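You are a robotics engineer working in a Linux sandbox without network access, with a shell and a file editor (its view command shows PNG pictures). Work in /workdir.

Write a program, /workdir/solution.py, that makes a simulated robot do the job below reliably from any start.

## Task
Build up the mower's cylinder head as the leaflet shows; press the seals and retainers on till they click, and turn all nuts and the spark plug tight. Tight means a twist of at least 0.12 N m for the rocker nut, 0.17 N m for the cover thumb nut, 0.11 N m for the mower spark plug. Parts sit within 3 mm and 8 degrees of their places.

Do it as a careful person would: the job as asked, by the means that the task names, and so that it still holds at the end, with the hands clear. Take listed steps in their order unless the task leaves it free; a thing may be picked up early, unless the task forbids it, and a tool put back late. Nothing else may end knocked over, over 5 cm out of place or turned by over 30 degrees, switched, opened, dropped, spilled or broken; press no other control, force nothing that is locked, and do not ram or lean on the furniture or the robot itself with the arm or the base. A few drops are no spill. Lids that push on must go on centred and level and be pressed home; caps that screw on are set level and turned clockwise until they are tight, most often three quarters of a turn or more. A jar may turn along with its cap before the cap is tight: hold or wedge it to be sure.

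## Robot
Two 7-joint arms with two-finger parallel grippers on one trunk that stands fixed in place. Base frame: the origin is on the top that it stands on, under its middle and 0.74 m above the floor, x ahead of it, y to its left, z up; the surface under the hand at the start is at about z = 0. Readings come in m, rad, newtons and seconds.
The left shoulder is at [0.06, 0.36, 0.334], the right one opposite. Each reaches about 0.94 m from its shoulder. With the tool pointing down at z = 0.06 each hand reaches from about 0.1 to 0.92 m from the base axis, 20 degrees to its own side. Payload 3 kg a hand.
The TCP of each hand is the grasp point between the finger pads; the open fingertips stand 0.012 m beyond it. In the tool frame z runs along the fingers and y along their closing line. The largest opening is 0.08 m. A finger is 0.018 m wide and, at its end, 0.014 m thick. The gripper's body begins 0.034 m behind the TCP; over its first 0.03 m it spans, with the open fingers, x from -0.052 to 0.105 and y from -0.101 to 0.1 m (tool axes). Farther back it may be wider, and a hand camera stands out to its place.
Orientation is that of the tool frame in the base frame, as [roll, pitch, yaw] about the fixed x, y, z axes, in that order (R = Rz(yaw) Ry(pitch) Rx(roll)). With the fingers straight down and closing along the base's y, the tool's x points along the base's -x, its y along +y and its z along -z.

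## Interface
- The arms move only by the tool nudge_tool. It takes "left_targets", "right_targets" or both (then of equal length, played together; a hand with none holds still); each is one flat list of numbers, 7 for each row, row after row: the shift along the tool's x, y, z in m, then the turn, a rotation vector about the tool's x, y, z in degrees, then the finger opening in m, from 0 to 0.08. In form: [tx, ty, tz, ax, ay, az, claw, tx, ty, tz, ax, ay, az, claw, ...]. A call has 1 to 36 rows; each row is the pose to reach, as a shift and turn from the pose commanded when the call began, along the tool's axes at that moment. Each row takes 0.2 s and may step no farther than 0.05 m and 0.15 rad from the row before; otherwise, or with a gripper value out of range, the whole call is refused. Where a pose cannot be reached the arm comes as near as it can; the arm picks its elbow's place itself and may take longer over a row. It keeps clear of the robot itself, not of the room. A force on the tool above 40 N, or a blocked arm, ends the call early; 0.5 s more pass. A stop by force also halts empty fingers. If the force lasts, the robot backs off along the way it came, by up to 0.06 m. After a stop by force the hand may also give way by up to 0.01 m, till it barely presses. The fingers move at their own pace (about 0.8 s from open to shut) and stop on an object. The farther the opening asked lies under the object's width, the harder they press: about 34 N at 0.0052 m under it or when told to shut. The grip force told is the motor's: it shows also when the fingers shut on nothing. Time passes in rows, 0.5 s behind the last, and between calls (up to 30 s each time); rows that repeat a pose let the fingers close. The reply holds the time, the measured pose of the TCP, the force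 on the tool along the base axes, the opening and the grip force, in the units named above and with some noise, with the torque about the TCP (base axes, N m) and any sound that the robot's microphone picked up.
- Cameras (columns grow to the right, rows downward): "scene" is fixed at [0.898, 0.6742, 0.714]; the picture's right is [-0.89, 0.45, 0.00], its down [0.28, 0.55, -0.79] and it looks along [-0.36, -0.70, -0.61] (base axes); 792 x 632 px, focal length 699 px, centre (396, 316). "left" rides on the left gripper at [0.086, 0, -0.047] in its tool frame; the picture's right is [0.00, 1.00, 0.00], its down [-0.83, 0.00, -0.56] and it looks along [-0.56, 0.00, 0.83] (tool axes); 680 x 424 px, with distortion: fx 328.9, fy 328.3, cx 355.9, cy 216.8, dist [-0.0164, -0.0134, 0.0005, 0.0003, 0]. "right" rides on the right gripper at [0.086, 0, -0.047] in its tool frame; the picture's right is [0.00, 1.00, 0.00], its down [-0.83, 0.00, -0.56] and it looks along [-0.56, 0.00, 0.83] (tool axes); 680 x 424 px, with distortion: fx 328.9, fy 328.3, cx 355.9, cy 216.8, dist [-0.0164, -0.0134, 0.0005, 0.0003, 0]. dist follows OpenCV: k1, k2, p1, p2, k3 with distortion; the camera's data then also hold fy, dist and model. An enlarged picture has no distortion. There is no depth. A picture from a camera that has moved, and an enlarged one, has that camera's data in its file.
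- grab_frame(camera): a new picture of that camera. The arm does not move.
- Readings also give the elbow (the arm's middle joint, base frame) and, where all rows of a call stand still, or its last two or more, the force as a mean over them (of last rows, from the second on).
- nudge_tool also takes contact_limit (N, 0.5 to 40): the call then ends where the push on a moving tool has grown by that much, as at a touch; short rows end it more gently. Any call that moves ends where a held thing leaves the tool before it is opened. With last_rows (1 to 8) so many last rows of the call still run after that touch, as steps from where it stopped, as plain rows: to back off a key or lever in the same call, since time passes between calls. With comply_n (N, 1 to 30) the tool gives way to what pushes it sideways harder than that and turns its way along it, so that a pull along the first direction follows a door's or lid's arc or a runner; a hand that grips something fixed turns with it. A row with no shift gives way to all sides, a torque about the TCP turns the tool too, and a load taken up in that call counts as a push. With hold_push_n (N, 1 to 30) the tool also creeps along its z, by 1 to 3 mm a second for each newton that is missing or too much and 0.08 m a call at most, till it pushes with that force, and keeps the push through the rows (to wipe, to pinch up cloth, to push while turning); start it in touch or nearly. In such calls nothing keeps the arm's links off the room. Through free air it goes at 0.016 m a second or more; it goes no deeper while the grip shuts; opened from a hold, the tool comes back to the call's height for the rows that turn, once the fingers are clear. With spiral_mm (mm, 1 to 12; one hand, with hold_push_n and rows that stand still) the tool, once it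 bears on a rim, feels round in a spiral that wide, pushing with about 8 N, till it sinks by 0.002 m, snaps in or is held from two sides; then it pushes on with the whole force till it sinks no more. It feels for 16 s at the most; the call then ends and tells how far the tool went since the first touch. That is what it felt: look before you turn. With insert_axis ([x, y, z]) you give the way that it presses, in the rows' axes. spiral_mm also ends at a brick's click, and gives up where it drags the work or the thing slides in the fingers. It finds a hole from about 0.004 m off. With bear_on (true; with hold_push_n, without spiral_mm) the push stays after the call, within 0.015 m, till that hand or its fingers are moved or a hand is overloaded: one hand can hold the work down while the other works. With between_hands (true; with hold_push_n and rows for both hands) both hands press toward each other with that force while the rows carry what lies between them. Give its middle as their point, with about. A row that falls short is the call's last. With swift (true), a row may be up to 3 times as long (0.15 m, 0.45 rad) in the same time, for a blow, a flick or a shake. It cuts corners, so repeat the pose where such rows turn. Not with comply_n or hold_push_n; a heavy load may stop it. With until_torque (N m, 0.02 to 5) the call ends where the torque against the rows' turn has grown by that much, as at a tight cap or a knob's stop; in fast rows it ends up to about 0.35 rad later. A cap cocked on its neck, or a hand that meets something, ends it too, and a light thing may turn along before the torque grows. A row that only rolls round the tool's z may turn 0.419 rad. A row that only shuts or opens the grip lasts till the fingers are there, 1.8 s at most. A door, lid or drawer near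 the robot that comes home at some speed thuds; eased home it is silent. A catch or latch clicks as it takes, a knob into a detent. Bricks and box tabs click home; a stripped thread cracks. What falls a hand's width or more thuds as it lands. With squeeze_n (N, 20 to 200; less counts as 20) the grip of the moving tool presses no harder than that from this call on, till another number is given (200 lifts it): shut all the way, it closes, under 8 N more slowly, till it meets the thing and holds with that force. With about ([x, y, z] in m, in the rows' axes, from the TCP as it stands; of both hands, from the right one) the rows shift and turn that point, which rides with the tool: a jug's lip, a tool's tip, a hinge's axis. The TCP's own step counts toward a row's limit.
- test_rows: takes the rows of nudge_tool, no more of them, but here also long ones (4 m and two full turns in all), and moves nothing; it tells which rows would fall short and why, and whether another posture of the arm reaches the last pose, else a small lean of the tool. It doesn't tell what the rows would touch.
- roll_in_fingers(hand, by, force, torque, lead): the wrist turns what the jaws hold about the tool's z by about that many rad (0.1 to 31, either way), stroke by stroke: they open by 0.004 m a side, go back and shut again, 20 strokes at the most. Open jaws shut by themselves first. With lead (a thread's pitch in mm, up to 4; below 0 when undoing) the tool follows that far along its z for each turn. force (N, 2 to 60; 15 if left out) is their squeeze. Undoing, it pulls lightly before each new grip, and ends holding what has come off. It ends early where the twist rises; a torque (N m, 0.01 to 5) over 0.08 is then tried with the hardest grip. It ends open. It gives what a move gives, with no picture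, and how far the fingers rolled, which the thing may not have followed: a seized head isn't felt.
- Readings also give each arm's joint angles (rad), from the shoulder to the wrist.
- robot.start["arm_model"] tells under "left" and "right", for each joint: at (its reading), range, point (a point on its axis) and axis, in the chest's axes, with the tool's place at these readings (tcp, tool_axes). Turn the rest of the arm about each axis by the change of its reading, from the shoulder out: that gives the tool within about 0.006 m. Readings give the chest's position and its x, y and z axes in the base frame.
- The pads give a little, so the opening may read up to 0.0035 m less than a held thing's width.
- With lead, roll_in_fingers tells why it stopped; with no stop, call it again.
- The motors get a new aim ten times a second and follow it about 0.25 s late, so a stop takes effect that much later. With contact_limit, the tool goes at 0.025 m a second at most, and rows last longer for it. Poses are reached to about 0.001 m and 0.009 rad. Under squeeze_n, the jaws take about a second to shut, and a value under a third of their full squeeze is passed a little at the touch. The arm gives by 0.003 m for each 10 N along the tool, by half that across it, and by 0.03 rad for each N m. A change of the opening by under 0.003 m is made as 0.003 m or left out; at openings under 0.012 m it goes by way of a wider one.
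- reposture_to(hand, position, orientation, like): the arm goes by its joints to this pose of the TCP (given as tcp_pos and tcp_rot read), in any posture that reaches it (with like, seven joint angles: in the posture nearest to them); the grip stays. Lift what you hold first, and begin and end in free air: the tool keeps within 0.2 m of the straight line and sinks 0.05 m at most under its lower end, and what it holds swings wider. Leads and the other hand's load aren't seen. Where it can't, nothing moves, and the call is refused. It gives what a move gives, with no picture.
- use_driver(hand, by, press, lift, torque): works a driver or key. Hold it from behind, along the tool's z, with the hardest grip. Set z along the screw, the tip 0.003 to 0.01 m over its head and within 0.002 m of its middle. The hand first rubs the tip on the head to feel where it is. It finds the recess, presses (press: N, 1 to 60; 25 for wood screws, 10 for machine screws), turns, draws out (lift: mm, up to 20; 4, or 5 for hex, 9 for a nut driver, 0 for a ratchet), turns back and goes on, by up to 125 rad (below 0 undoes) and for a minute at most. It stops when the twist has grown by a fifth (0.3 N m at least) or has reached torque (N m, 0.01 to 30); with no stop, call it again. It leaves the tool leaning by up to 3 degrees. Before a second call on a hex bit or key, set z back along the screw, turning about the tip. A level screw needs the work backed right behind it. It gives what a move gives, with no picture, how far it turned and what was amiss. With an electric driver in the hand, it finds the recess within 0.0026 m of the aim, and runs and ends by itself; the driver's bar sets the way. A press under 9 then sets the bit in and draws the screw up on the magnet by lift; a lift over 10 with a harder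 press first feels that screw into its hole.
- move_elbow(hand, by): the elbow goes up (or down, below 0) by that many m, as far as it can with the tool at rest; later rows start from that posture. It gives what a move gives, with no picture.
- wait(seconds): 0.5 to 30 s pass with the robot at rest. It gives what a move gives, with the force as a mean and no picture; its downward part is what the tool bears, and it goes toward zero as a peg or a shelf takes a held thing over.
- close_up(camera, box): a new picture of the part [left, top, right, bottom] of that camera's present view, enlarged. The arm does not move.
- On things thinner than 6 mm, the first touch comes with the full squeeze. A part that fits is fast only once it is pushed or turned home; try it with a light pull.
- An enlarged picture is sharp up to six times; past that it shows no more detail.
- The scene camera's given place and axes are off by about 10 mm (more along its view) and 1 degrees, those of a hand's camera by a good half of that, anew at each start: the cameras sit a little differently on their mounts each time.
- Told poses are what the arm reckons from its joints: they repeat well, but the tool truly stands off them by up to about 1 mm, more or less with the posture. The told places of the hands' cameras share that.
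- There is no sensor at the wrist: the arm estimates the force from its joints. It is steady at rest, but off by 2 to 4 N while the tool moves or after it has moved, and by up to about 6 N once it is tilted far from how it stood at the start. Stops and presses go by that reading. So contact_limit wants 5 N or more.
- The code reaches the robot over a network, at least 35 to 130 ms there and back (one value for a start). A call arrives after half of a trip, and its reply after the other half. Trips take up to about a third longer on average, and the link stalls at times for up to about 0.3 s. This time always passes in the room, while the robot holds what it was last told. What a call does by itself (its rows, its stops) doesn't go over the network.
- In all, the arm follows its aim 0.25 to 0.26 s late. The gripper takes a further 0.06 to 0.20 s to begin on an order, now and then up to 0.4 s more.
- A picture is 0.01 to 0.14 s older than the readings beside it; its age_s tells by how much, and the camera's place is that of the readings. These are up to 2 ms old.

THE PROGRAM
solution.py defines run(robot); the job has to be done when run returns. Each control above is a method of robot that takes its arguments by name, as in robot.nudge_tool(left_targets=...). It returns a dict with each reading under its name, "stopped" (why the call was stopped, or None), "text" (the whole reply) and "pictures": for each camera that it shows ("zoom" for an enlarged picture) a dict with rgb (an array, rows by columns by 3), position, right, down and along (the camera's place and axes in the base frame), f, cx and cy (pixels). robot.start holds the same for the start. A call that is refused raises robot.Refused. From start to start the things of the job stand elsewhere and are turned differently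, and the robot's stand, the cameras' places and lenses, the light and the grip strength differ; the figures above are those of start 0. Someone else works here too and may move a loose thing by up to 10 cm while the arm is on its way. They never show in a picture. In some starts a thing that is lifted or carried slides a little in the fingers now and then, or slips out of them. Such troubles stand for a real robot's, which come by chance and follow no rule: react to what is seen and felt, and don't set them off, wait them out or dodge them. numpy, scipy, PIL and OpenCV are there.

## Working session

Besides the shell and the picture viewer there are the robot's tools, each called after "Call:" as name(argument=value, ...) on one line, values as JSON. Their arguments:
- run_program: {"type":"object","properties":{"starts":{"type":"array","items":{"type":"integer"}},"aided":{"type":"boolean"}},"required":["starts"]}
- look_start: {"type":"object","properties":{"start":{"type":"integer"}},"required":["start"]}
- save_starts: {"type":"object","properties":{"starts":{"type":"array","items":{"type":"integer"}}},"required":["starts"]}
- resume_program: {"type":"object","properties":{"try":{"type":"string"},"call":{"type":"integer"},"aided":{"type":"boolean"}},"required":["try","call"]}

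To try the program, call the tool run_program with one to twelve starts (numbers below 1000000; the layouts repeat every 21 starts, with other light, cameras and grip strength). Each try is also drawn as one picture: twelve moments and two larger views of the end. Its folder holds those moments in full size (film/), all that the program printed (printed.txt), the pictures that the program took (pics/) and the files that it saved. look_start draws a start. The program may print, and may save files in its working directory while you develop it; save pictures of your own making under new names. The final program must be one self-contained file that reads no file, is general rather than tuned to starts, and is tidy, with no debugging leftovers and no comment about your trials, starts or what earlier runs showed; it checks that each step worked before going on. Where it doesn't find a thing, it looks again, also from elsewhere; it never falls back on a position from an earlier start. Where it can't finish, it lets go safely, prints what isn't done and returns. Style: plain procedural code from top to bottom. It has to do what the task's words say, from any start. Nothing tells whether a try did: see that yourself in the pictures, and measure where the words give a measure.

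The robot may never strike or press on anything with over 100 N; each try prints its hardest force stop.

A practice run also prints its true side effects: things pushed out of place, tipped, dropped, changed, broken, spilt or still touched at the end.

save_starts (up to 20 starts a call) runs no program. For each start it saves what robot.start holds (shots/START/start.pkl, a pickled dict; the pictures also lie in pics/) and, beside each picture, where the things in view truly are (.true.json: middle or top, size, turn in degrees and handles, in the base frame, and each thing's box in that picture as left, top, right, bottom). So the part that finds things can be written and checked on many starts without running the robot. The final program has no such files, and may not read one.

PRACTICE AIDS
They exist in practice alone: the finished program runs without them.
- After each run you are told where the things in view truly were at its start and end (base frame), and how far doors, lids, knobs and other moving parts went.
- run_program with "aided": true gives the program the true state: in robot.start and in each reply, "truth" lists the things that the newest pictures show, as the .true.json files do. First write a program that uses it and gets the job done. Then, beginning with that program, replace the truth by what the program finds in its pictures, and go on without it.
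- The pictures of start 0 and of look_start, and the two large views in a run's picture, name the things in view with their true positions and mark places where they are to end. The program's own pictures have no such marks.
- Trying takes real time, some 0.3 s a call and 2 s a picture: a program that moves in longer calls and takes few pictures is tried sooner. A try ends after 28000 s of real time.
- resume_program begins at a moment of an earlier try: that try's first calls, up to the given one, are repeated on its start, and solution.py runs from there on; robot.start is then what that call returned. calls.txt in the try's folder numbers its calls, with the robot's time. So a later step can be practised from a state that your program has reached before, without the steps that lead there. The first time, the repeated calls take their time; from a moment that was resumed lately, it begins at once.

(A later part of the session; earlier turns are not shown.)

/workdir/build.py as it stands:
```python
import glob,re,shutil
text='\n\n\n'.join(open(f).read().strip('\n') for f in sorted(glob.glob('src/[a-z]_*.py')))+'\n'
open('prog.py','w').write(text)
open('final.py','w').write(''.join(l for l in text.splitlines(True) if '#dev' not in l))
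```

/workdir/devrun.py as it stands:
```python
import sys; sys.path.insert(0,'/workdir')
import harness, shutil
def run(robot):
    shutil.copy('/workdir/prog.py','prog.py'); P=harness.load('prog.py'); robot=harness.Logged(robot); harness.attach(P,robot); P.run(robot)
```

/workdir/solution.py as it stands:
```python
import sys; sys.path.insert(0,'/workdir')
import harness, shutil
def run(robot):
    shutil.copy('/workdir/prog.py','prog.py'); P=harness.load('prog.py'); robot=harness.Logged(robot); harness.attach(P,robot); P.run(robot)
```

```bash
cd /workdir; ls; wc -l src/*; cat build.sh; cat src/a_geometry* src/b_motion*
```

```text
E27.pkl
F23.pkl
F24.pkl
R12.pkl
__pycache__
brief.py
build.py
build.sh
cal.pkl
cal0.py
cal1.py
cal2.py
calls.py
chat.py
crop.py
cstat.py
dev.py
devrun.py
dims.py
ed.py
exp1.py
exp2.py
exp3.py
exp4.py
exprun.py
final.py
geo.py
harness.py
kin.py
m1.txt
m2.txt
mock.py
mont.py
picm.py
pics
pr.sh
prog.py
r1.txt
r2.txt
raw.py
replay.py
runs
shots
showfit.py
showlog.py
slides.py
solution.py
src
src_v1
src_v2
src_v3
start0
swiv.py
t1.py
t10.py
t11.py
t12.py
t13.py
t14.py
t15.py
t16.py
t17.py
t18.py
t19.py
t2.py
t20.py
t21.py
t21_1.txt
t21_2.txt
t21b.py
t22.py
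t22b.py
t23.py
t24.py
t25.py
t26.py
t27.py
t28.py
t29.py
t3.py
t4.py
t5.py
t6.py
t7.py
t8.py
t9.py
vis.py
yawtrack.py
  255 src/a_geometry.py
  182 src/b_motion.py
  232 src/c_vision.py
  288 src/d_survey.py
  159 src/e_fallen.py
  432 src/f_fetch.py
  314 src/g_fit.py
 1862 total
#!/bin/sh
cd /workdir; python3 build.py; cp devrun.py solution.py; python3 -m pyflakes final.py 2>/dev/null; python3 -c "import prog, final"
"""Builds up the mower's cylinder head as the leaflet shows.

Lengths are in mm and angles in degrees. A pose is a 4 x 4 matrix, in the base frame unless
named otherwise. Each thing is described once, as a stack of convex slabs; that gives its
outline for the cameras as well as the room that the gripper has to leave it.
"""
from itertools import product

import cv2
import numpy as np
from numpy.linalg import inv, norm
from scipy.spatial.transform import Rotation

HANDS = ('left', 'right')
SIDE = {'left': 1, 'right': -1}
TIP = 12  # the fingertips stand this far beyond the TCP
DECK = 85  # height of the head's deck over the table

# What the program knows. Besides the latest readings of both arms it holds:
#   head, mount    the head's pose and the camera's place on the hand, as measured for each arm
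#   things, fixed  what lies loose on the table, and what stays there; each with its kind and pose
#   fitted         the parts that are done
#   sockets, homes the rack's sockets that are filled, and the one that each kind was last taken from
#   load           the part in a hand
#   lost, fallen   a part to look for, and the kinds of which one may have toppled
#   offered        whether the part of this step may be on the head
#   clicked        whether a click was heard in this step
state = {}


class Trouble(Exception):
    """A step did not work."""


SETBACKS = (Trouble, ValueError, LookupError, cv2.error)  # the latter come of pictures that make no sense


# ---------------------------------------------------------------- poses and shapes

def pose(x=0, y=0, z=0, yaw=0, pitch=0, roll=0):
    frame = np.eye(4)
    frame[:3, :3] = Rotation.from_euler('xyz', [roll, pitch, yaw], degrees=True).as_matrix()
    frame[:3, 3] = x, y, z
    return frame


def tool(x=0, y=0, z=0, yaw=0, tilt=0, lean=0):
    """The tool pointing down. A positive tilt raises its camera, lean tips it along the jaws."""
    return pose(x, y, z, yaw, 180 + tilt, lean)


def small(step):
    """The pose of a shift and a rotation vector."""
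    frame = np.eye(4)
    frame[:3, :3] = cv2.Rodrigues(np.radians(step[3:6]))[0]
    frame[:3, 3] = step[:3]
    return frame


def raised(frame, height):
    return pose(z=height) @ frame


def apply(frame, points):
    return np.asarray(points) @ frame[:3, :3].T + frame[:3, 3]


def place_of(frame):
    return frame[:3, 3]


def turn_of(frame):
    return Rotation.from_matrix(frame[:3, :3]).as_rotvec(degrees=True)


def yaw_of(frame):
    return np.degrees(np.arctan2(-frame[0, 1], frame[1, 1]))


def angle_between(one, other):
    """The angle between the z axes of two poses."""
    return np.degrees(np.arccos(np.clip(one[:3, 2] @ other[:3, 2], -1, 1)))


def alike(one, other, shift, turn):
    return norm(place_of(one) - place_of(other)) < shift and norm(turn_of(inv(one) @ other)) < turn


def wrap(angle):
    return (angle + 180) % 360 - 180


def box(x0, x1, y0, y1):
    return [(x1, y0), (x1, y1), (x0, y1), (x0, y0)]


def contour(corners, radius):
    """Points and normals round the hull of discs at the corners, which run counter-clockwise."""
    corners = np.array(corners, float)
    along = np.roll(corners, -1, 0) - corners
    facing = np.arctan2(-along[:, 0], along[:, 1])
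    points, angles = [], []
    for i, corner in enumerate(corners):
        sweep = (facing[i] - facing[i - 1]) % (2 * np.pi) or 2 * np.pi
        count = int(np.ceil(sweep / (0.131 if radius > 2 else 0.8)))
        length = int(np.ceil(norm(along[i]) / (4 if norm(along[i]) > 15 else 2)))
        angles += list(facing[i - 1] + sweep * (np.arange(count) + 0.5) / count)
        angles += [facing[i]] * length
        points += [corner] * count + [corner + along[i] * (k + 0.5) / length for k in range(length)]
    normals = np.stack([np.cos(angles), np.sin(angles)], 1)
    return np.array(points) + radius * normals, normals


def slab(corners, radius, bottom, top, edges='outline', bevel=0.0, flat=False):
    """An upright convex prism; a flat one has a plain top on which things may come to lie.

    Of its edges the cameras use 'outline', 'top', 'sides', 'none', or 'under': only once it has toppled.
    """
    points, normals = contour(corners, radius)
    straight = (norm(normals - np.roll(normals, 1, 0), axis=1) < 1e-9)
    walls = np.unique(np.vstack([normals[straight], normals[::2]]).round(6), axis=0)
    planes = [(*wall, 0, -(np.array(corners) @ wall).max() - radius) for wall in walls]
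    return dict(points=points, normals=normals, bottom=bottom, top=top, edges=edges, bevel=bevel, flat=flat,
                planes=np.array(planes + [(0, 0, 1, -top), (0, 0, -1, bottom)]))


def hole(corners, radius, top, far_radius=None, far_top=None):
    """A hole, which shows its upper rim on the near side and maybe a lower one on the far side."""
    points, normals = contour(corners, radius)
    return dict(points=points, normals=normals, top=top, edges='hole',
                far_points=points + normals * ((far_radius or radius) - radius),
                far_top=top if far_top is None else far_top)


def pit(corners, radius):
    """A hole in the underside."""
    return dict(hole(corners, radius, 0), edges='pit')


def solids(shape):
    return [piece for piece in shape if 'planes' in piece]


AXIS = [(0, 0)]
HEXAGON = [(48, -46), (48, 46), (0, 80), (-48, 46), (-48, -46), (0, -80)]
ROCKER = [(-36, -3), (-30, -5.2), (0, -10), (25, -7.3), (29, -5.3), (31.3, -2), (31.3, 2), (29, 5.3),
          (25, 7.3), (0, 10), (-30, 5.2), (-36, 3)]
SPANNER_FLATS = [(11.9 * np.cos(angle), 11.9 * np.sin(angle)) for angle in np.radians(range(0, 360, 60))]
BOTH = (1, -1)

SHAPES = {
    'seal': [slab(AXIS, 7.2, 6.9, 12, bevel=0.3), slab(AXIS, 7.5, 0, 6.9, 'sides'), hole(AXIS, 3.2, 12),
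             pit(AXIS, 6.2)],
    'spring': [slab(AXIS, 12.2, 2.5, 30, bevel=2.5), hole(AXIS, 9, 28)],
    'retainer': [slab(AXIS, 12.46, 3.8, 10.5, bevel=1), slab(AXIS, 8.4, 0, 3.8, 'under'),
                 hole(AXIS, 4.74, 10.5, 3.22, 9), pit(AXIS, 3.3)],
    'plate': [slab(box(-13.8, 13.8, -29.8, 29.8), 8.1, 0, 2.7),
              slab(box(-14.5, 14.5, -2, 2), 0.8, 2.7, 18.5, 'top')]
    + [hole([(-12, 26 * s)], 6.1, 2.7, far_top=0.5) for s in BOTH]
    + [hole([(12, 26 * s)], 4.55, 2.7, far_top=0.5) for s in BOTH]
    + [pit([(u, 26 * s)], radius) for u, radius in ((-12, 6.1), (12, 4.55)) for s in BOTH],
    'pushrod': [slab(AXIS, 3.08, 0, 94, bevel=1.6)],
    'rocker': [slab(ROCKER, 1, 5.9, 15.5), slab([(24, 0)], 7.2, 0, 5.9, 'under'), slab([(24, 0)], 4, 15.5, 19, 'none'),
               slab(box(-34.4, -25.6, -5.3, 5.3), 0.1, 0, 5.9, 'under'), hole(AXIS, 3.35, 15.5), pit([(24, 0)], 3.8)],
    'rocker nut': [slab(AXIS, 8.6, 3.5, 15, 'top'), slab(AXIS, 6.8, 0, 3.5, 'under'), hole(AXIS, 3.2, 15),
                   pit(AXIS, 3.2)],
    'gasket': [slab(HEXAGON, 12, 0, 4), hole(box(-47.8, 47.8, -45.8, 45.8), 0.1, 4, far_top=0)]
    + [hole([(0, 80 * s)], 3.65, 4) for s in BOTH],
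    'cover': [slab(HEXAGON, 12, 0, 4), slab(box(-36.6, 36.6, -35.1, 35.1), 10.9, 4, 75, 'top', 3.5),
              slab(box(-42, 42, -40, 40), 11, 4, 30, 'none'), slab(AXIS, 11, 75, 91, 'none'),
              slab(AXIS, 12.6, 91, 97, 'top', 0.6)] + [hole([(0, 80 * s)], 3.7, 4) for s in BOTH],
    'thumb nut': [slab(AXIS, 11.3, 21, 32, bevel=1.5), slab(AXIS, 7.95, 0, 21), pit(AXIS, 3.2)],
    'plug': [slab(SPANNER_FLATS, 0.1, 19.9, 30.1, 'top')] + [slab(AXIS, *step) for step in (
        (7, 0, 11.4, 'sides'), (10, 11.4, 19.9), (6.9, 30.8, 38), (5.9, 38, 48, 'sides'), (5.65, 48, 58, 'sides'),
        (4, 58, 61.3, 'top'), (2.95, 61.3, 68.3, 'top'), (2.1, 68.3, 69, 'top'))],
    'rack': [slab(box(-23, 23, -70, 70), 1, 0, 40, 'top', flat=True)],
    'board': [slab(box(-66, 66, -62, 62), 0.1, 0, 5, 'none', flat=True)]
    + [slab(box(-66, 66, 52.5 * s - 4, 52.5 * s + 4), 0.1, 5, 16, 'none') for s in BOTH],
    'leaflet': [slab(box(-297, 0, -209, 209), 0.1, -130, 0, 'top')],
    'head': [slab(HEXAGON, 12, -10, 0, 'top', flat=True), slab(box(-46, 46, -48, 48), 12, -DECK, -10, 'none'),
             slab([(94, 0), (55, 6), (55, -6)], 17, -DECK, -24.6, 'none'), hole([(94, 0)], 7.7, -24.6),
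             slab(box(-57, 106, -92, 92), 8, -DECK, -76, 'none', flat=True)]
    + [slab([(u, 86 * s)], 10, -76, -68, 'none') for u in (-51, 100) for s in BOTH]
    + [piece for s in BOTH for piece in (
        slab([(-30, 26 * s)], 5.4, 3, 12, 'sides'), slab([(-30, 26 * s)], 3, 12, 44, 'sides'),
        slab([(0, 26 * s)], 5, 0, 44, 'sides'), slab([(0, 26 * s)], 3, 44, 61, 'none'),
        slab([(0, 80 * s)], 3, 0, 17, 'none'), hole([(24, 26 * s)], 3.7, 0))],
}


def fingers(opening):
    """Both fingers, in the tool frame."""
    steps = ((9, 15, -6, TIP), (10.5, 21, -20, -6), (10.5, 26, -34, -20))
    return [slab(box(-width, width, *sorted((s * opening / 2, s * (opening / 2 + thick)))), 0.1, z0, z1)
            for s in BOTH for width, thick, z0, z1 in steps]


def skin(shape, spacing=4):
    """Points all over the walls and the upper faces of a shape's slabs."""
    found = []
    for piece in solids(shape):
        low, high = piece['points'].min(0), piece['points'].max(0)
        grid = np.mgrid[low[0]:high[0]:spacing, low[1]:high[1]:spacing].reshape(2, -1).T
        walls = piece['planes'][:-2]
        found.append(at_height(grid[(grid @ walls[:, :2].T + walls[:, 3]).max(1) < 0], piece['top']))
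        count = int(np.ceil((piece['top'] - piece['bottom']) / 8)) + 1
        found += [at_height(piece['points'], z) for z in np.linspace(piece['bottom'], piece['top'], count)]
    return np.vstack(found)


def at_height(points, height):
    return np.column_stack([points, np.broadcast_to(height, len(points))])


PALM = skin([slab(box(-12, 12, -92, 92), 9, -110, -34), slab(box(-52, -20, -21, 21), 0.1, -80, -45),
             slab(box(68, 105, -22, 22), 0.1, -95, -44), slab(AXIS, 52, -210, -110)])
WRIST = skin([slab(AXIS, 52, -55, 135)], 12)  # along the sixth joint's axis
SKINS = {kind: skin(shape, 2 if np.abs(shape[0]['points']).max() < 40 else 4) for kind, shape in SHAPES.items()}


def hidden(points, eye, shape, frame):
    """Which of the points a shape hides from the eye."""
    back = inv(frame)
    points, eye = apply(back, points), apply(back, eye)
    covered = np.zeros(len(points), bool)
    for piece in solids(shape):
        planes = piece['planes']
        here = points @ planes[:, :3].T + planes[:, 3] + 0.4
        there = planes[:, :3] @ eye + planes[:, 3] + 0.4
        crossing = here / np.where(np.abs(here - there) < 1e-9, 1e-9, here - there)
        enter = np.where(here > 0, np.where(there < here, crossing, 2), 0).max(1)
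        leave = np.where((there > 0) & (there > here), crossing, 1).min(1)
        covered |= (enter < leave) & (enter < 1)
    return covered


def clearance(points, things):
    """How far the points stay from the things, with all that lies under an upright one counted in."""
    least = 30.0
    low, high = points.min(0) - 30, points.max(0) + 30
    for thing in things:
        frame = thing['pose']
        for piece in solids(SHAPES[thing['kind']]):
            rims = apply(frame, np.vstack([at_height(piece['points'], piece[z]) for z in ('top', 'bottom')]))
            near, far = rims.min(0), rims.max(0)
            if (far < low).any() or (near > high).any():
                continue
            close = points[(points < far + least).all(1) & (points[:, :2] > near[:2] - least).all(1)]
            if len(close):
                planes = piece['planes'][:-1] if frame[2, 2] > 0.9 else piece['planes']
                gaps = apply(inv(frame), close) @ planes[:, :3].T + planes[:, 3]
                least = max(0.0, min(least, gaps.max(1).min()))
    return least




# ---------------------------------------------------------------- moving the arms

def act(name, **arguments):
    """Calls the robot and keeps its readings."""
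    try:
        reply = getattr(state['robot'], name)(**arguments)
    except state['robot'].Refused as refusal:
        raise Trouble('%s was refused: %s' % (name, refusal))
    state.update({key: value for key, value in reply.items() if key.startswith(HANDS)})
    state['clicked'] |= 'snap' in str(reply.get('heard'))
    if reply.get('heard') or reply.get('stopped') and 'contact_limit' not in arguments: note('  !', name, reply.get('heard'), reply.get('stopped'))  #dev
    return reply


def tcp(hand):
    return pose(*np.multiply(state[hand + '_tcp_pos'], 1000), *np.degrees(state[hand + '_tcp_rot'])[::-1])


def width(hand):
    return state[hand + '_gripper_width'] * 1000


def shoulder(hand):
    return np.array([60, 360 * SIDE[hand], 334])


def bearing(hand, frame):
    x, y, _ = place_of(frame) - shoulder(hand)
    return np.degrees(np.arctan2(y, x))


def inward(hand, frame):
    """The direction across the tool, in its own axes, in which the arm leaves the wrist."""
    across = apply(inv(frame), shoulder(hand) + [0, 0, 100]) * [1, 1, 0]
    return across / norm(across)


def wrist_roll(hand, frame):
    """About how far the last joint stands from the middle of its range."""
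    x, y, _ = inward(hand, frame)
    return wrap(np.degrees(np.arctan2(y, x)) + 45 * SIDE[hand])


def sixth_joint(hand, frame):
    return apply(frame, 88 * inward(hand, frame) - [0, 0, 210])


def wrist_points(hand, frame):
    """The bulge at the forearm's end. With a tilted tool it may hang lower, as the elbow happens to lie."""
    x, y, _ = inward(hand, frame)
    points = apply(frame @ pose(88 * x, 88 * y, -210, np.degrees(np.arctan2(y, x)), 0, -90), WRIST)
    return points - [0, 0, min(15, angle_between(frame, tool()) / 2)]


def stretch(hand, frame):
    """How far the arm has to reach from its shoulder."""
    return norm(sixth_joint(hand, frame) - shoulder(hand))


def reachable(hand, frame):
    """Whether the wrist's range, the arm's length and the fold of its elbow allow a pose."""
    outward = (sixth_joint(hand, frame) - shoulder(hand))[:2]
    return (abs(wrist_roll(hand, frame)) < 140 and outward @ frame[:2, 2] < 0.7 * norm(outward)
            and stretch(hand, frame) < 697 and norm(outward) > 220)


def play_rows(hand, rows, **options):
    """Runs rows of shift, turn and opening, as nudge_tool takes them but in mm."""
    state['opening'][hand] = rows[-1][6]
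    scaled = np.array(rows, float) * [0.001, 0.001, 0.001, 1, 1, 1, 0.001]
    return act('nudge_tool', **{hand + '_targets': scaled.ravel().tolist()}, **options)


def play(hand, poses, openings=None, **options):
    """Runs one row for each pose."""
    back = inv(tcp(hand))
    openings = np.broadcast_to(state['opening'][hand] if openings is None else openings, len(poses))
    return play_rows(hand, [[*place_of(back @ goal), *turn_of(back @ goal), opening]
                            for goal, opening in zip(poses, openings)], **options)


def jaws(hand, opening):
    return play_rows(hand, [[0, 0, 0, 0, 0, 0, opening]])


def line(hand, start, goal, step=45):
    """Poses from start to goal, turning about the vertical the way round that the wrist allows."""
    spin = wrist_roll(hand, goal) - wrist_roll(hand, start) + wrap(bearing(hand, goal) - bearing(hand, start))
    spin += wrap(yaw_of(goal) - yaw_of(start) - spin)
    rest = turn_of(inv(pose(yaw=spin) @ start) @ goal)
    shift = place_of(goal) - place_of(start)
    count = int(max(1, np.ceil(norm(shift) / step), np.ceil((abs(spin) + norm(rest)) / 8)))
    poses = []
    for share in np.arange(1, count + 1) / count:
        poses.append(pose(yaw=spin * share) @ start @ small([0, 0, 0, *(rest * share)]))
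        poses[-1][:3, 3] = place_of(start) + shift * share
    return poses


def follow(hand, poses, openings=None, **options):
    """Goes through any number of poses. Tells why it was stopped on the way, if it was."""
    openings = np.broadcast_to(state['opening'][hand] if openings is None else openings, len(poses))
    while poses:
        back = inv(tcp(hand))
        count = next((i for i, p in enumerate(poses) if i == 36 or i and norm(turn_of(back @ p)) > 165), len(poses))
        stopped = play(hand, poses[:count], openings[:count], **options)['stopped']
        if stopped:
            return stopped
        poses, openings = poses[count:], openings[count:]
    return None


def move(hand, goal, step=45, **options):
    return follow(hand, line(hand, tcp(hand), goal, step), **options)


def feel(hand, goal, limit=6):
    """Moves slowly to a pose. Tells whether something was met on the way."""
    return move(hand, goal, max(5, norm(place_of(goal) - place_of(tcp(hand))) / 34), contact_limit=limit)


def settle(hand, goal, tolerance=0.7):
    for _ in range(2):
        if not alike(tcp(hand), goal, tolerance, 0.5):
            follow(hand, line(hand, tcp(hand), goal) + [goal])


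def travel(hand, goal, opening=None, height=230):
    """Goes up, across in front of the leaflet and down to a pose. The jaws move once they are up."""
    start = tcp(hand)
    way = [raised(start, max(0, height - start[2, 3])), raised(goal, max(0, height - goal[2, 3]))]
    if norm(place_of(goal)[:2] - place_of(start)[:2]) > 100 and min(way[0][2, 3], way[1][2, 3]) < 320:
        way[1:1] = [pose(x=410 - end[0, 3]) @ end for end in way if end[0, 3] < 400]
    legs = [line(hand, begin, end) if not np.allclose(begin, end) else []
            for begin, end in zip([start] + way, way + [goal])]
    poses = sum(legs, []) + [goal]
    before = state['opening'][hand]
    openings = [before if opening is None or index < len(legs[0]) else opening for index in range(len(poses))]
    stopped = follow(hand, poses, openings)
    if stopped:
        raise Trouble(stopped.split(';')[0])
    if not alike(tcp(hand), goal, 6, 4):
        raise Trouble('the %s arm did not get to its place' % hand)


def raise_elbow(hand):
    """Brings the elbow back up if it has swung out to the side."""
    side = np.cross(sixth_joint(hand, tcp(hand)) - shoulder(hand), [0, 0, 1])
    if abs((np.multiply(state[hand + '_elbow'], 1000) - shoulder(hand)) @ side) > 70 * norm(side):
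        before = state[hand + '_elbow']  #dev
        act('move_elbow', hand=hand, by=0.2)
        note('elbow', before, state[hand + '_elbow'])  #dev


def park(hand):
    """Takes a hand up and out to its own side."""
    rest = tool(450, 430 * SIDE[hand], 340)
    if alike(tcp(hand), rest, 20, 10):
        return
    try:
        travel(hand, rest, height=260)
    except Trouble:
        if tcp(hand)[2, 3] < 250:
            raise
        act('reposture_to', hand=hand, position=(place_of(rest) / 1000).tolist(), orientation=[np.pi, 0, np.pi],
            like=state['robot'].start[hand + '_joint angles'])
    raise_elbow(hand)


def other_hand(hand):
    return 'right' if hand == 'left' else 'left'


def hand_at(spot):
    return 'left' if spot[1] > -50 else 'right'


def use(hand):
    """Gives one hand the room by parking the other."""
    park(other_hand(hand))
```

```bash
cd /workdir; cat src/f_fetch*
```

```text
# ---------------------------------------------------------------- taking parts

# grip: height of the TCP over the part's foot. width: what the jaws read on it. The others are heights
# of the foot over the deck: where it can first touch, where the hand gets it, and where it belongs.
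PARTS = {
    'seal': dict(grip=14, width=13.6, entry=44, rest=8, seat=6),
    'spring': dict(grip=30, width=23.6, entry=44, rest=2, seat=0),
    'retainer': dict(grip=14.5, width=23.3, entry=44, rest=28.5, seat=27),
    'plate': dict(grip=22, width=5.2, entry=61, rest=9.5, seat=0),
    'pushrod': dict(grip=87, width=5.3, entry=3, rest=-49.5, seat=-50.5),
    'rocker': dict(grip=14, width=20.6, entry=61, rest=39, seat=39),
    'rocker nut': dict(grip=14, width=16.7, entry=61, rest=60, seat=54),
    'gasket': dict(grip=12.5, width=10.9, entry=20, rest=23, seat=0),
    'cover': dict(grip=93, width=25.2, entry=69, rest=4, seat=4),
    'thumb nut': dict(grip=32, width=21.5, entry=17, rest=15, seat=8),
    'plug': dict(grip=48, width=12, entry=-24.6, rest=-29.3, seat=-35.3),
}
TURNED = ('plate', 'rocker', 'gasket', 'cover')  # parts whose turn about the vertical matters
PLUG_TILT = 35  # the hand leans away from the cover while it holds the plug
TILTS = {'pushrod': (0, 10, 20, 30, 40), 'cover': (0, 8, 16, 24), 'plug': (PLUG_TILT, PLUG_TILT + 8)}


def grips(kind, awkward):
    """Tool poses in a part's frame, each with a cost. Awkward ones only serve to move it aside."""
    height = PARTS[kind]['grip']
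    yaws = (0, 180) if kind in ('plate', 'rocker') else range(-180, 180, 10)
    if kind == 'gasket':
        return [(tool(54 * strip, along, height - 12 - lean / 8, 90 * s, lean=-lean * strip * s) @ pose(z=-12),
                 abs(along) / 4 + 2 * (strip != s) + lean)
                for strip in BOTH for s in BOTH for along in (0, 12, -12, 24, -24) for lean in (0, 5, 10, 15, 25)]
    if awkward:
        return [(tool(z=max(height, 16) - 7 + rise, yaw=yaw, tilt=tilt) @ pose(aside, 0, -7),
                 abs(tilt) / 8 + abs(aside) + rise)
                for yaw in yaws for tilt in (0, 15, -15, 30, -30, 45) for aside in (0, 4, -4) for rise in (0, 2, 4)]
    if kind == 'plate':
        return [(tool(4, 0, height, yaw), 0) for yaw in yaws]  # off the middle, to pass the posts
    tilts = TILTS.get(kind, (0,))
    return [(tool(z=height, yaw=yaw, tilt=tilt), (tilt - tilts[0]) / 5 + (kind == 'cover') * abs(abs(yaw) - 90) / 20)
            for yaw in yaws for tilt in tilts]


def tilt_when_upright(held):
    """The tool's tilt at which a part that lies so in its frame would stand upright."""
    return np.degrees(np.arctan2(held[0, 2], -held[2, 2]))


def can_right(kind, grip):
    """Whether the jaws' line is an axis about which a part can be turned back onto its foot."""
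    return abs(grip[2, 1]) < 0.2 and (kind not in TURNED or abs(grip[0, 1]) > 0.97)


def righting_grips(thing, awkward):
    """Tool poses in a toppled part's frame, each with a cost. The good ones can turn it a quarter turn."""
    kind, frame = thing['kind'], thing['pose']
    inverted = frame[2, 2] < -0.7
    heading = yaw_of(middle_of(kind, frame)) + 90 if inverted else np.degrees(np.arctan2(frame[1, 2], frame[0, 2]))
    turns = range(0, 360, 15 if awkward or inverted and kind in ROUND else 180)
    found = []
    for end in (pose(), OTHER_END[kind]) if kind in OTHER_END else (pose(),):
        point = apply(frame @ end, [0, 0, FALLS[kind]['hold']])
        over = max(2.0, point[2] - thing['floor'] - 0.7)
        for tilt in (-28, -16, 0, 15, 30, 42, 50):
            sine, cosine = abs(np.sin(np.radians(tilt))), np.cos(np.radians(tilt))
            deep = np.clip((over - 9 * sine) / cosine, min(3, over / (sine + cosine)), 8)
            aside = np.sign(tilt) * max(0, 9 - (over - deep * cosine) / max(sine, 0.01))
            for turn in turns:
                grip = inv(frame) @ tool(*point, heading + turn, tilt) @ pose(aside, 0, deep - TIP)
                upright = tilt_when_upright(inv(grip) @ end)
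                needed = wrap(upright - 90 * np.sign(upright) * inverted)
                short = abs(needed - np.clip(needed, -28, 52))
                if not can_right(kind, grip):
                    short = 50 + abs(tilt) / 4 + abs((turn + 45) % 90 - 45)
                if awkward or short < 24:
                    found.append((grip @ pose(y=span_between(kind, grip).mean()), short / 2))
    return found


def span_between(kind, grip):
    """Where along the jaws' line a part begins and ends between the pads."""
    points = apply(inv(grip), SKINS[kind])
    between = points[(np.abs(points[:, 0]) < 12) & (points[:, 2] < TIP + 3), 1]
    return np.array([between.min(), between.max()])


def width_in(thing, grip):
    """What the jaws should read on a thing."""
    return np.ptp(span_between(thing['kind'], grip)) - 1 if toppled(thing) else PARTS[thing['kind']]['width']


def gripper_points(frame, opening):
    return apply(frame, np.vstack([skin(fingers(opening)), PALM]))


def gripper_room(hand, frame, opening, things, floor=0.0):
    """How far the open gripper and the wrist stay from things; nothing if they would be on the floor."""
    points = np.vstack([gripper_points(frame, opening), wrist_points(hand, frame)])
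    points[:, 2] = np.where(points[:, 2] > floor + 0.3, np.maximum(points[:, 2], floor + 4), points[:, 2])
    return clearance(points, things) if points[:, 2].min() > min(floor, 0) + 0.3 else 0.0


def plan_grip(hand, thing, awkward=False, apart=()):
    """The best way to take a thing: the tool's pose in its frame and the opening, or None."""
    kind, frame = thing['kind'], thing['pose']
    floor = thing.get('floor', min(0, frame[2, 3]))
    others = [other for other in obstacles(hand, thing, *apart)
              if distance(other, thing) < 320 or other['kind'] == 'leaflet']
    options = [(cost + abs(wrist_roll(hand, frame @ grip)) / 60, grip)
               for grip, cost in (righting_grips(thing, awkward) if toppled(thing) else grips(kind, awkward))
               if reachable(hand, frame @ grip) and width_in(thing, grip) < 71]
    best, least = None, np.inf
    for cost, grip in sorted(options, key=lambda option: option[0]):
        for margin, extra in ((13, 0), (7, 3)):
            if cost + extra < least:
                opening = min(80, width_in(thing, grip) + margin)
                gap = gripper_room(hand, frame @ grip, opening, others, floor)
                if gap > (1.5 if awkward else 2.5) and cost + extra + max(0, 9 - gap) < least:
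                    best, least = (grip, opening), cost + extra + max(0, 9 - gap)
    return best


def within_reach(hand, thing):
    return stretch(hand, tool(*place_of(thing['pose']) + [0, 0, PARTS[thing['kind']]['grip']])) < 690


def forget(thing):
    state['things'] = [other for other in state['things'] if other is not thing]
    state['sockets'].discard(thing.get('socket'))


def lose(kind, frame):
    """Takes note that a part has gone astray near a pose."""
    state['lost'] = (kind, place_of(frame))
    state['fallen'].add(kind)


def look_again(hand, thing):
    """Examines a thing that may not be standing as it did at first."""
    forget(thing)
    spot = place_of(middle_of(thing['kind'], thing['pose']))
    thing = examine(hand, thing['kind'], np.array([*spot[:2], thing.get('floor', table_height(hand))]))
    state['things'] += [thing] if thing else []
    return thing


def look_at(hand, thing):
    """Looks at a thing from straight above. Gives it with its exact pose, or None if it is not there."""
    kind = thing['kind']
    if thing.get('stray'):
        return look_again(hand, thing)
    use(hand)
    look_down(hand, *place_of(thing['pose'])[:2] + [35 * ('socket' in thing), 0], 330)
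    scan([picture(hand)])
    near = [other for other in state['things'] if other['kind'] == kind and distance(other, thing) < 30]
    if not near:
        return None
    thing = min(near, key=lambda other: distance(other, thing))
    shot = picture(hand, around(kind, thing['pose'], 12))
    spread = (2, 2, 0.3, *[1.5 * ('socket' in thing)] * 2, 8 if kind == 'plug' else 3 * (kind in TURNED))
    fits = [fit([shot], kind, thing['pose'] @ pose(yaw=turn), spread, 6, others=obstacles(hand, thing))
            for turn in {'plate': (0, 180), 'rocker': (0, 180), 'plug': (0, 15, 30, 45)}.get(kind, (0,))]
    frame, match = max(fits, key=lambda entry: entry[1])
    seen('above', shot, kind, frame, match, obstacles(hand, thing), thing['pose'], [f[1] for f in fits])  #dev
    if 'socket' not in thing and (match < (0.85 if state['fallen'] else 0.38) or kind in state['fallen']):
        return look_again(hand, thing)
    if match < 0.5 and 'socket' in thing:
        forget(thing)
        return None
    thing.update(pose=frame, shot=shot, spread=spread)
    return thing


def carrying_height(kind):
    """A height of the TCP at which a part clears the head and all that is on it."""
    covered = any(fitted == 'cover' for fitted, _ in state['fitted'])
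    return DECK + (101 if covered else 69) + PARTS[kind]['grip'] + 18


def gripping(hand, kind):
    return state['opening'][hand] == 0 and abs(width(hand) - (state['load'] or PARTS[kind])['width']) < 2.6


def check_grip(hand, kind):
    if not gripping(hand, kind):
        raise Trouble('the %s is not in the hand' % kind)


def close_on(hand, thing, goal):
    """Lowers the open fingers round a part and shuts them. It is then the load."""
    kind, grip = thing['kind'], inv(thing['pose']) @ goal
    move(hand, raised(goal, 28))
    if feel(hand, goal, 8) and feel(hand, goal, 8) and not alike(tcp(hand), goal, 2, 2):
        raise Trouble('something is in the way of the %s' % kind)
    settle(hand, goal)
    if not alike(tcp(hand), goal, 2.5, 2):
        raise Trouble('the hand does not get down to the %s' % kind)
    jaws(hand, 0)
    note('shut', kind, width(hand), state[hand + '_grasp_force'], place_of(inv(goal) @ tcp(hand)))  #dev
    forget(thing)
    if (width(hand) < 3) if toppled(thing) else abs(width(hand) - PARTS[kind]['width']) > 2.6:
        lose(kind, thing['pose'])
        raise Trouble('the fingers did not close on the %s' % kind)
    held = inv(tcp(hand)) @ thing['pose']
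    held[1, 3] = inv(grip)[1, 3]
    if kind in OTHER_END and grip[2, 3] < OTHER_END[kind][2, 3] / 2:
        held = held @ OTHER_END[kind]
    state['load'] = dict(kind=kind, hand=hand, held=held, origin=thing,
                         width=width(hand) if toppled(thing) else PARTS[kind]['width'])


def take(hand, thing, grip, opening):
    """Takes a thing that was just looked at and lifts it."""
    kind, frame, others = thing['kind'], thing['pose'], obstacles(hand, thing)
    travel(hand, raised(frame @ grip, 50), opening, carrying_height('thumb nut'))
    shot = picture(hand, around(kind, frame, 10))
    if 'shot' in thing and not toppled(thing) and (in_view(shot, frame, others) or 'socket' in thing):
        there, match = fit([shot], kind, frame, thing['spread'], 4, others=others)
        seen('before', shot, kind, there, match, others, frame)  #dev
        if match < 0.35 or norm(place_of(there) - place_of(frame)) > (6 if 'socket' in thing else 4):
            if 'socket' in thing:
                forget(thing)
            raise Trouble('the %s is no longer where it was' % kind)
        if not thing.get('stray'):
            spread = np.add(thing['spread'], [0, 0, 1, 0, 0, 0])
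            frame = thing['pose'] = fit([thing['shot'], shot], kind, frame, spread, 2, others=others)[0]
    if 'socket' in thing:
        state['homes'][kind] = thing
    close_on(hand, thing, frame @ grip)
    state['fixed'] += [other for other in state['things'] if other['kind'] == 'board' and kind == 'gasket']
    move(hand, raised(tcp(hand), 45), step=15)
    check_grip(hand, kind)
    if not toppled(thing):
        look_in_hand()


def look_in_hand():
    """Looks how the load lies in the fingers, and takes note if it has moved in them."""
    kind, hand, held = (state['load'][key] for key in ('kind', 'hand', 'held'))
    check_grip(hand, kind)
    shot = picture(hand, around(kind, tcp(hand) @ held, 12))
    pivot, guess, others = shot['tool'] @ pose(z=6), shot['tool'] @ held, fixtures(hand)
    spread = np.array([0.5, 0.5, 1, 0.5, 1.5, 1.5 * (kind in TURNED or kind == 'plug')])
    starts = [raised(guess, -drop) for drop in (0, 3, 6, 9, 12)]
    starts += [pivot @ pose(roll=roll) @ inv(pivot) @ guess for roll in (5, -5, 10, -10) if kind == 'gasket']
    fits = [fit([shot], kind, start, spread, 2.5 if kind == 'pushrod' else 1.5, pivot, others) for start in starts]
    if max(match for _, match in fits) < 0.6:
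        starts = [pivot @ pose(pitch=pitch) @ inv(pivot) @ guess for pitch in (0, 8, -8, 16, -16)]
        fits += [fit([shot], kind, start, spread * [3, 1, 4, 2, 2, 1], 8, pivot, others) for start in starts]
    frame, match = max(fits, key=lambda entry: (entry[1] + 0.06 * (entry is fits[0])
                                                - 0.003 * angle_between(entry[0], guess)))
    seen('in hand', shot, kind, frame, match, others, guess, turn_of(inv(guess) @ frame))  #dev
    if match < 0.3:
        raise Trouble('the %s does not lie in the hand as it should' % kind)
    if kind == 'pushrod' or not alike(frame, guess, 2.2 if kind in ('spring', 'plug') else 1.3, 2.5):
        state['load']['held'] = inv(shot['tool']) @ frame


def stance():
    """The load over the origin, as upright as the hand gets it near the table, and how it will settle."""
    kind, held, origin = (state['load'][key] for key in ('kind', 'held', 'origin'))
    if not toppled(origin):
        return [pose(yaw=-yaw_of(inv(held)))] * 2
    if not can_right(kind, inv(held)):
        return [resting(kind, pose(yaw=-yaw_of(origin['pose'] @ inv(held))) @ origin['pose'])] * 2
    upright = tilt_when_upright(held)
    wanted = upright - 90 * np.sign(upright) * (kind in state['homes'])
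    for tilt in np.linspace(np.clip(wanted, -45, 72), np.clip(wanted, -24, 46), 10):
        frame = resting(kind, tool(tilt=tilt) @ held)
        drop = max(0, 1.5 - gripper_points(frame @ inv(held), 40)[:, 2].min())
        if drop < 7:
            break
    settled = upright - 90 * np.sign(upright - tilt) * (abs(upright - tilt) > FALLS[kind]['tips'])
    return raised(frame, drop), resting(kind, tool(tilt=settled) @ held)


def free_place(next_hand, blocked):
    """Where on the table to let go of the load, with room to take it again, and the thing it is then."""
    kind, hand, held = (state['load'][key] for key in ('kind', 'hand', 'held'))
    things, body, here = obstacles(hand), SKINS[kind], dict(pose=tcp(hand) @ held)
    loosed, settled = stance()
    spots = np.mgrid[380:606:25, -475:476:25].reshape(2, -1).T + [0, state['head'][hand][1, 3]]
    for x, y in sorted(spots, key=lambda spot: norm(spot - place_of(here['pose'])[:2])):
        for turn in (0, 45, -45, 90, -90, 135, -135, 180):
            place = pose(x, y, table_height(hand), yaw_of(tcp(hand)) + turn)
            thing = dict(kind=kind, pose=place @ settled, floor=place[2, 3], stray=True)
            goal = place @ loosed @ inv(held)
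            if (blocked and distance(thing, blocked) < distance(here, blocked) + 45
                    or not within_reach(next_hand, thing)
                    or clearance(apply(thing['pose'], body), things) < (30 if toppled(thing) else 25)):
                break
            if (reachable(hand, goal) and gripper_room(hand, raised(goal, 2), state['load']['width'] + 16, things) > 12
                    and plan_grip(next_hand, thing)):
                return place @ loosed, thing
    raise Trouble('there is no free place for the %s' % kind)


def socket_place():
    """The load's pose in its socket, turned so that the hand has room, or None if it can't get it there."""
    kind, hand, held = (state['load'][key] for key in ('kind', 'hand', 'held'))
    if kind not in state['homes'] or not -53 < tilt_when_upright(held) < 77 or abs(held[1, 2]) > 0.2:
        return None
    foot, things = place_of(state['homes'][kind]['pose']), obstacles(hand)
    things = [thing for thing in things if thing.get('socket') != state['homes'][kind]['socket']]
    best, most = None, -np.inf
    for yaw in range(0, 360, 15):
        goal = pose(*foot, yaw) @ inv(held)
        gap = gripper_room(hand, goal, state['load']['width'] + 13, things) if reachable(hand, goal) else 0
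        merit = min(gap, 12) - abs(wrist_roll(hand, goal)) / 30
        if gap > 1.5 and merit > most:
            best, most = pose(*foot, yaw), merit
    return best


def put_down(next_hand, blocked=None):
    """Stands the load back in its socket, or on the table away from the thing that it blocked."""
    kind, hand, held = (state['load'][key] for key in ('kind', 'hand', 'held'))
    frame = socket_place()
    frame, thing = free_place(next_hand, blocked) if frame is None else (frame, state['homes'][kind])
    note('put down', kind, place_of(frame), angle_between(frame, pose()), tilt_when_upright(held), yaw_of(frame @ inv(held)))  #dev
    travel(hand, raised(frame, 38 if 'socket' in thing else 14) @ inv(held), height=carrying_height(kind) + 25)
    check_grip(hand, kind)
    if 'socket' in thing:
        lower(frame)
        state['sockets'].add(thing['socket'])
    else:
        feel(hand, raised(frame, -1) @ inv(held))
    release(13)
    state['offered'] = False
    move(hand, raised(tcp(hand), 60))
    state['things'] = [other for other in state['things'] if other.get('socket', 0) != thing.get('socket')] + [thing]


def lower(goal):
    """Lowers the load to a pose, feeling for the hole where it catches. Tells whether it got there."""
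    kind, hand, held = (state['load'][key] for key in ('kind', 'hand', 'held'))
    for action in ('feel', 'feel', 'spiral', 'feel', 'spiral', 'feel'):
        if action == 'feel':
            feel(hand, raised(tcp(hand), goal[2, 3] - 2 - (tcp(hand) @ held)[2, 3]))
        else:
            play_rows(hand, [[0] * 7] * 3, hold_push_n=8, spiral_mm=3, insert_axis=(-tcp(hand)[2, :3]).tolist())
        miss = place_of(tcp(hand) @ held) - place_of(goal)
        note('lowered', action, miss, state[hand + '_ft_force'])  #dev
        check_grip(hand, kind)
        if miss[2] < (3.3 if action == 'spiral' else 2.2):
            return True
        if norm(miss[:2]) > 2.8:
            break
    return False


def release(margin):
    load, state['load'] = state['load'], None
    jaws(load['hand'], min(80, load['width'] + margin))


def movers(thing, hand):
    """The parts that it helps to move if a hand can't take a thing well, the best first."""
    near = [other for other in state['things']
            if other is not thing and other['kind'] in PARTS and distance(other, thing) < 260]
    near.sort(key=lambda other: distance(other, thing))
    yield from (other for other in near if plan_grip(hand, thing, apart=[other]))
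    yield thing
    yield from (other for other in near if plan_grip(hand, thing, True, [other]))


def make_room(thing, next_hand):
    """Moves a part to where a hand can take it well, or else a part that is in its way."""
    for mover in (mover for mover in movers(thing, next_hand) if 'socket' not in mover):
        for hand in sorted(HANDS, key=lambda hand: -SIDE[hand] * mover['pose'][1, 3]):
            if plan_grip(hand, mover, True):
                note('make room', mover['kind'], hand)  #dev
                goal = (next_hand, None) if mover is thing else (hand, thing)
                mover = look_at(hand, mover)
                plan = mover and plan_grip(hand, mover, True)
                if plan:
                    take(hand, mover, *plan)
                    put_down(*goal)
                return
    raise Trouble('there is no way to get hold of the %s' % thing['kind'])


def find_lost():
    """Looks for a lost part in its socket, where it was seen last, and then all over the table."""
    (kind, spot), state['lost'] = state['lost'], None
    home, hand = state['homes'].get(kind), hand_at(spot)
    if home:
        state['sockets'].add(home['socket'])
        if look_at(hand_at(place_of(home['pose'])), home):
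            return
        state['things'] = [thing for thing in state['things'] if thing.get('socket') != home['socket']]
        state['sockets'].discard(home['socket'])
    use(hand)
    look_down(hand, *spot[:2], 440)
    if not search_for(kind, [picture(hand)], state['things']):
        search_for(kind, overview(hand) + overview(other_hand(hand)), state['things'])


def look_everywhere(hand, kind, shift):
    """Looks all over the table for a kind of part, standing or not."""
    shots = overview(other_hand(hand), shift) + overview(hand, shift)
    scan(shots)
    if not any(thing['kind'] == kind for thing in state['things']):
        search_for(kind, shots, [thing for thing in state['things'] if thing['kind'] not in ROUND or shift == 0])


def fetch(hand, kind):
    """Finds a part of a kind and takes it upright."""
    if state['lost']:
        find_lost()
    shifts = [0, -130, 130]
    for _ in range(14):
        known = [thing for thing in state['things'] if thing['kind'] == kind]
        if not known and not shifts:
            break
        if not known:
            look_everywhere(hand, kind, shifts.pop(0))
            continue
        known.sort(key=lambda thing: (not thing.get('stray'), plan_grip(hand, thing) is None,
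                                      -SIDE[hand] * thing['pose'][1, 3]))
        thing = look_at(hand, known[0]) if within_reach(hand, known[0]) else known[0]
        if thing is None:
            continue
        plan = within_reach(hand, thing) and 'shot' in thing and plan_grip(hand, thing)
        if not plan:
            make_room(thing, hand)
            continue
        note('plan', kind, yaw_of(thing['pose'] @ plan[0]), angle_between(tool(), thing['pose'] @ plan[0]), plan[1])  #dev
        take(hand, thing, *plan)
        if not toppled(thing):
            return
        put_down(hand)
    state['sockets'] |= {socket for socket in SOCKETS if socket[0] == kind}
    raise Trouble('no %s is to be found' % kind)
```

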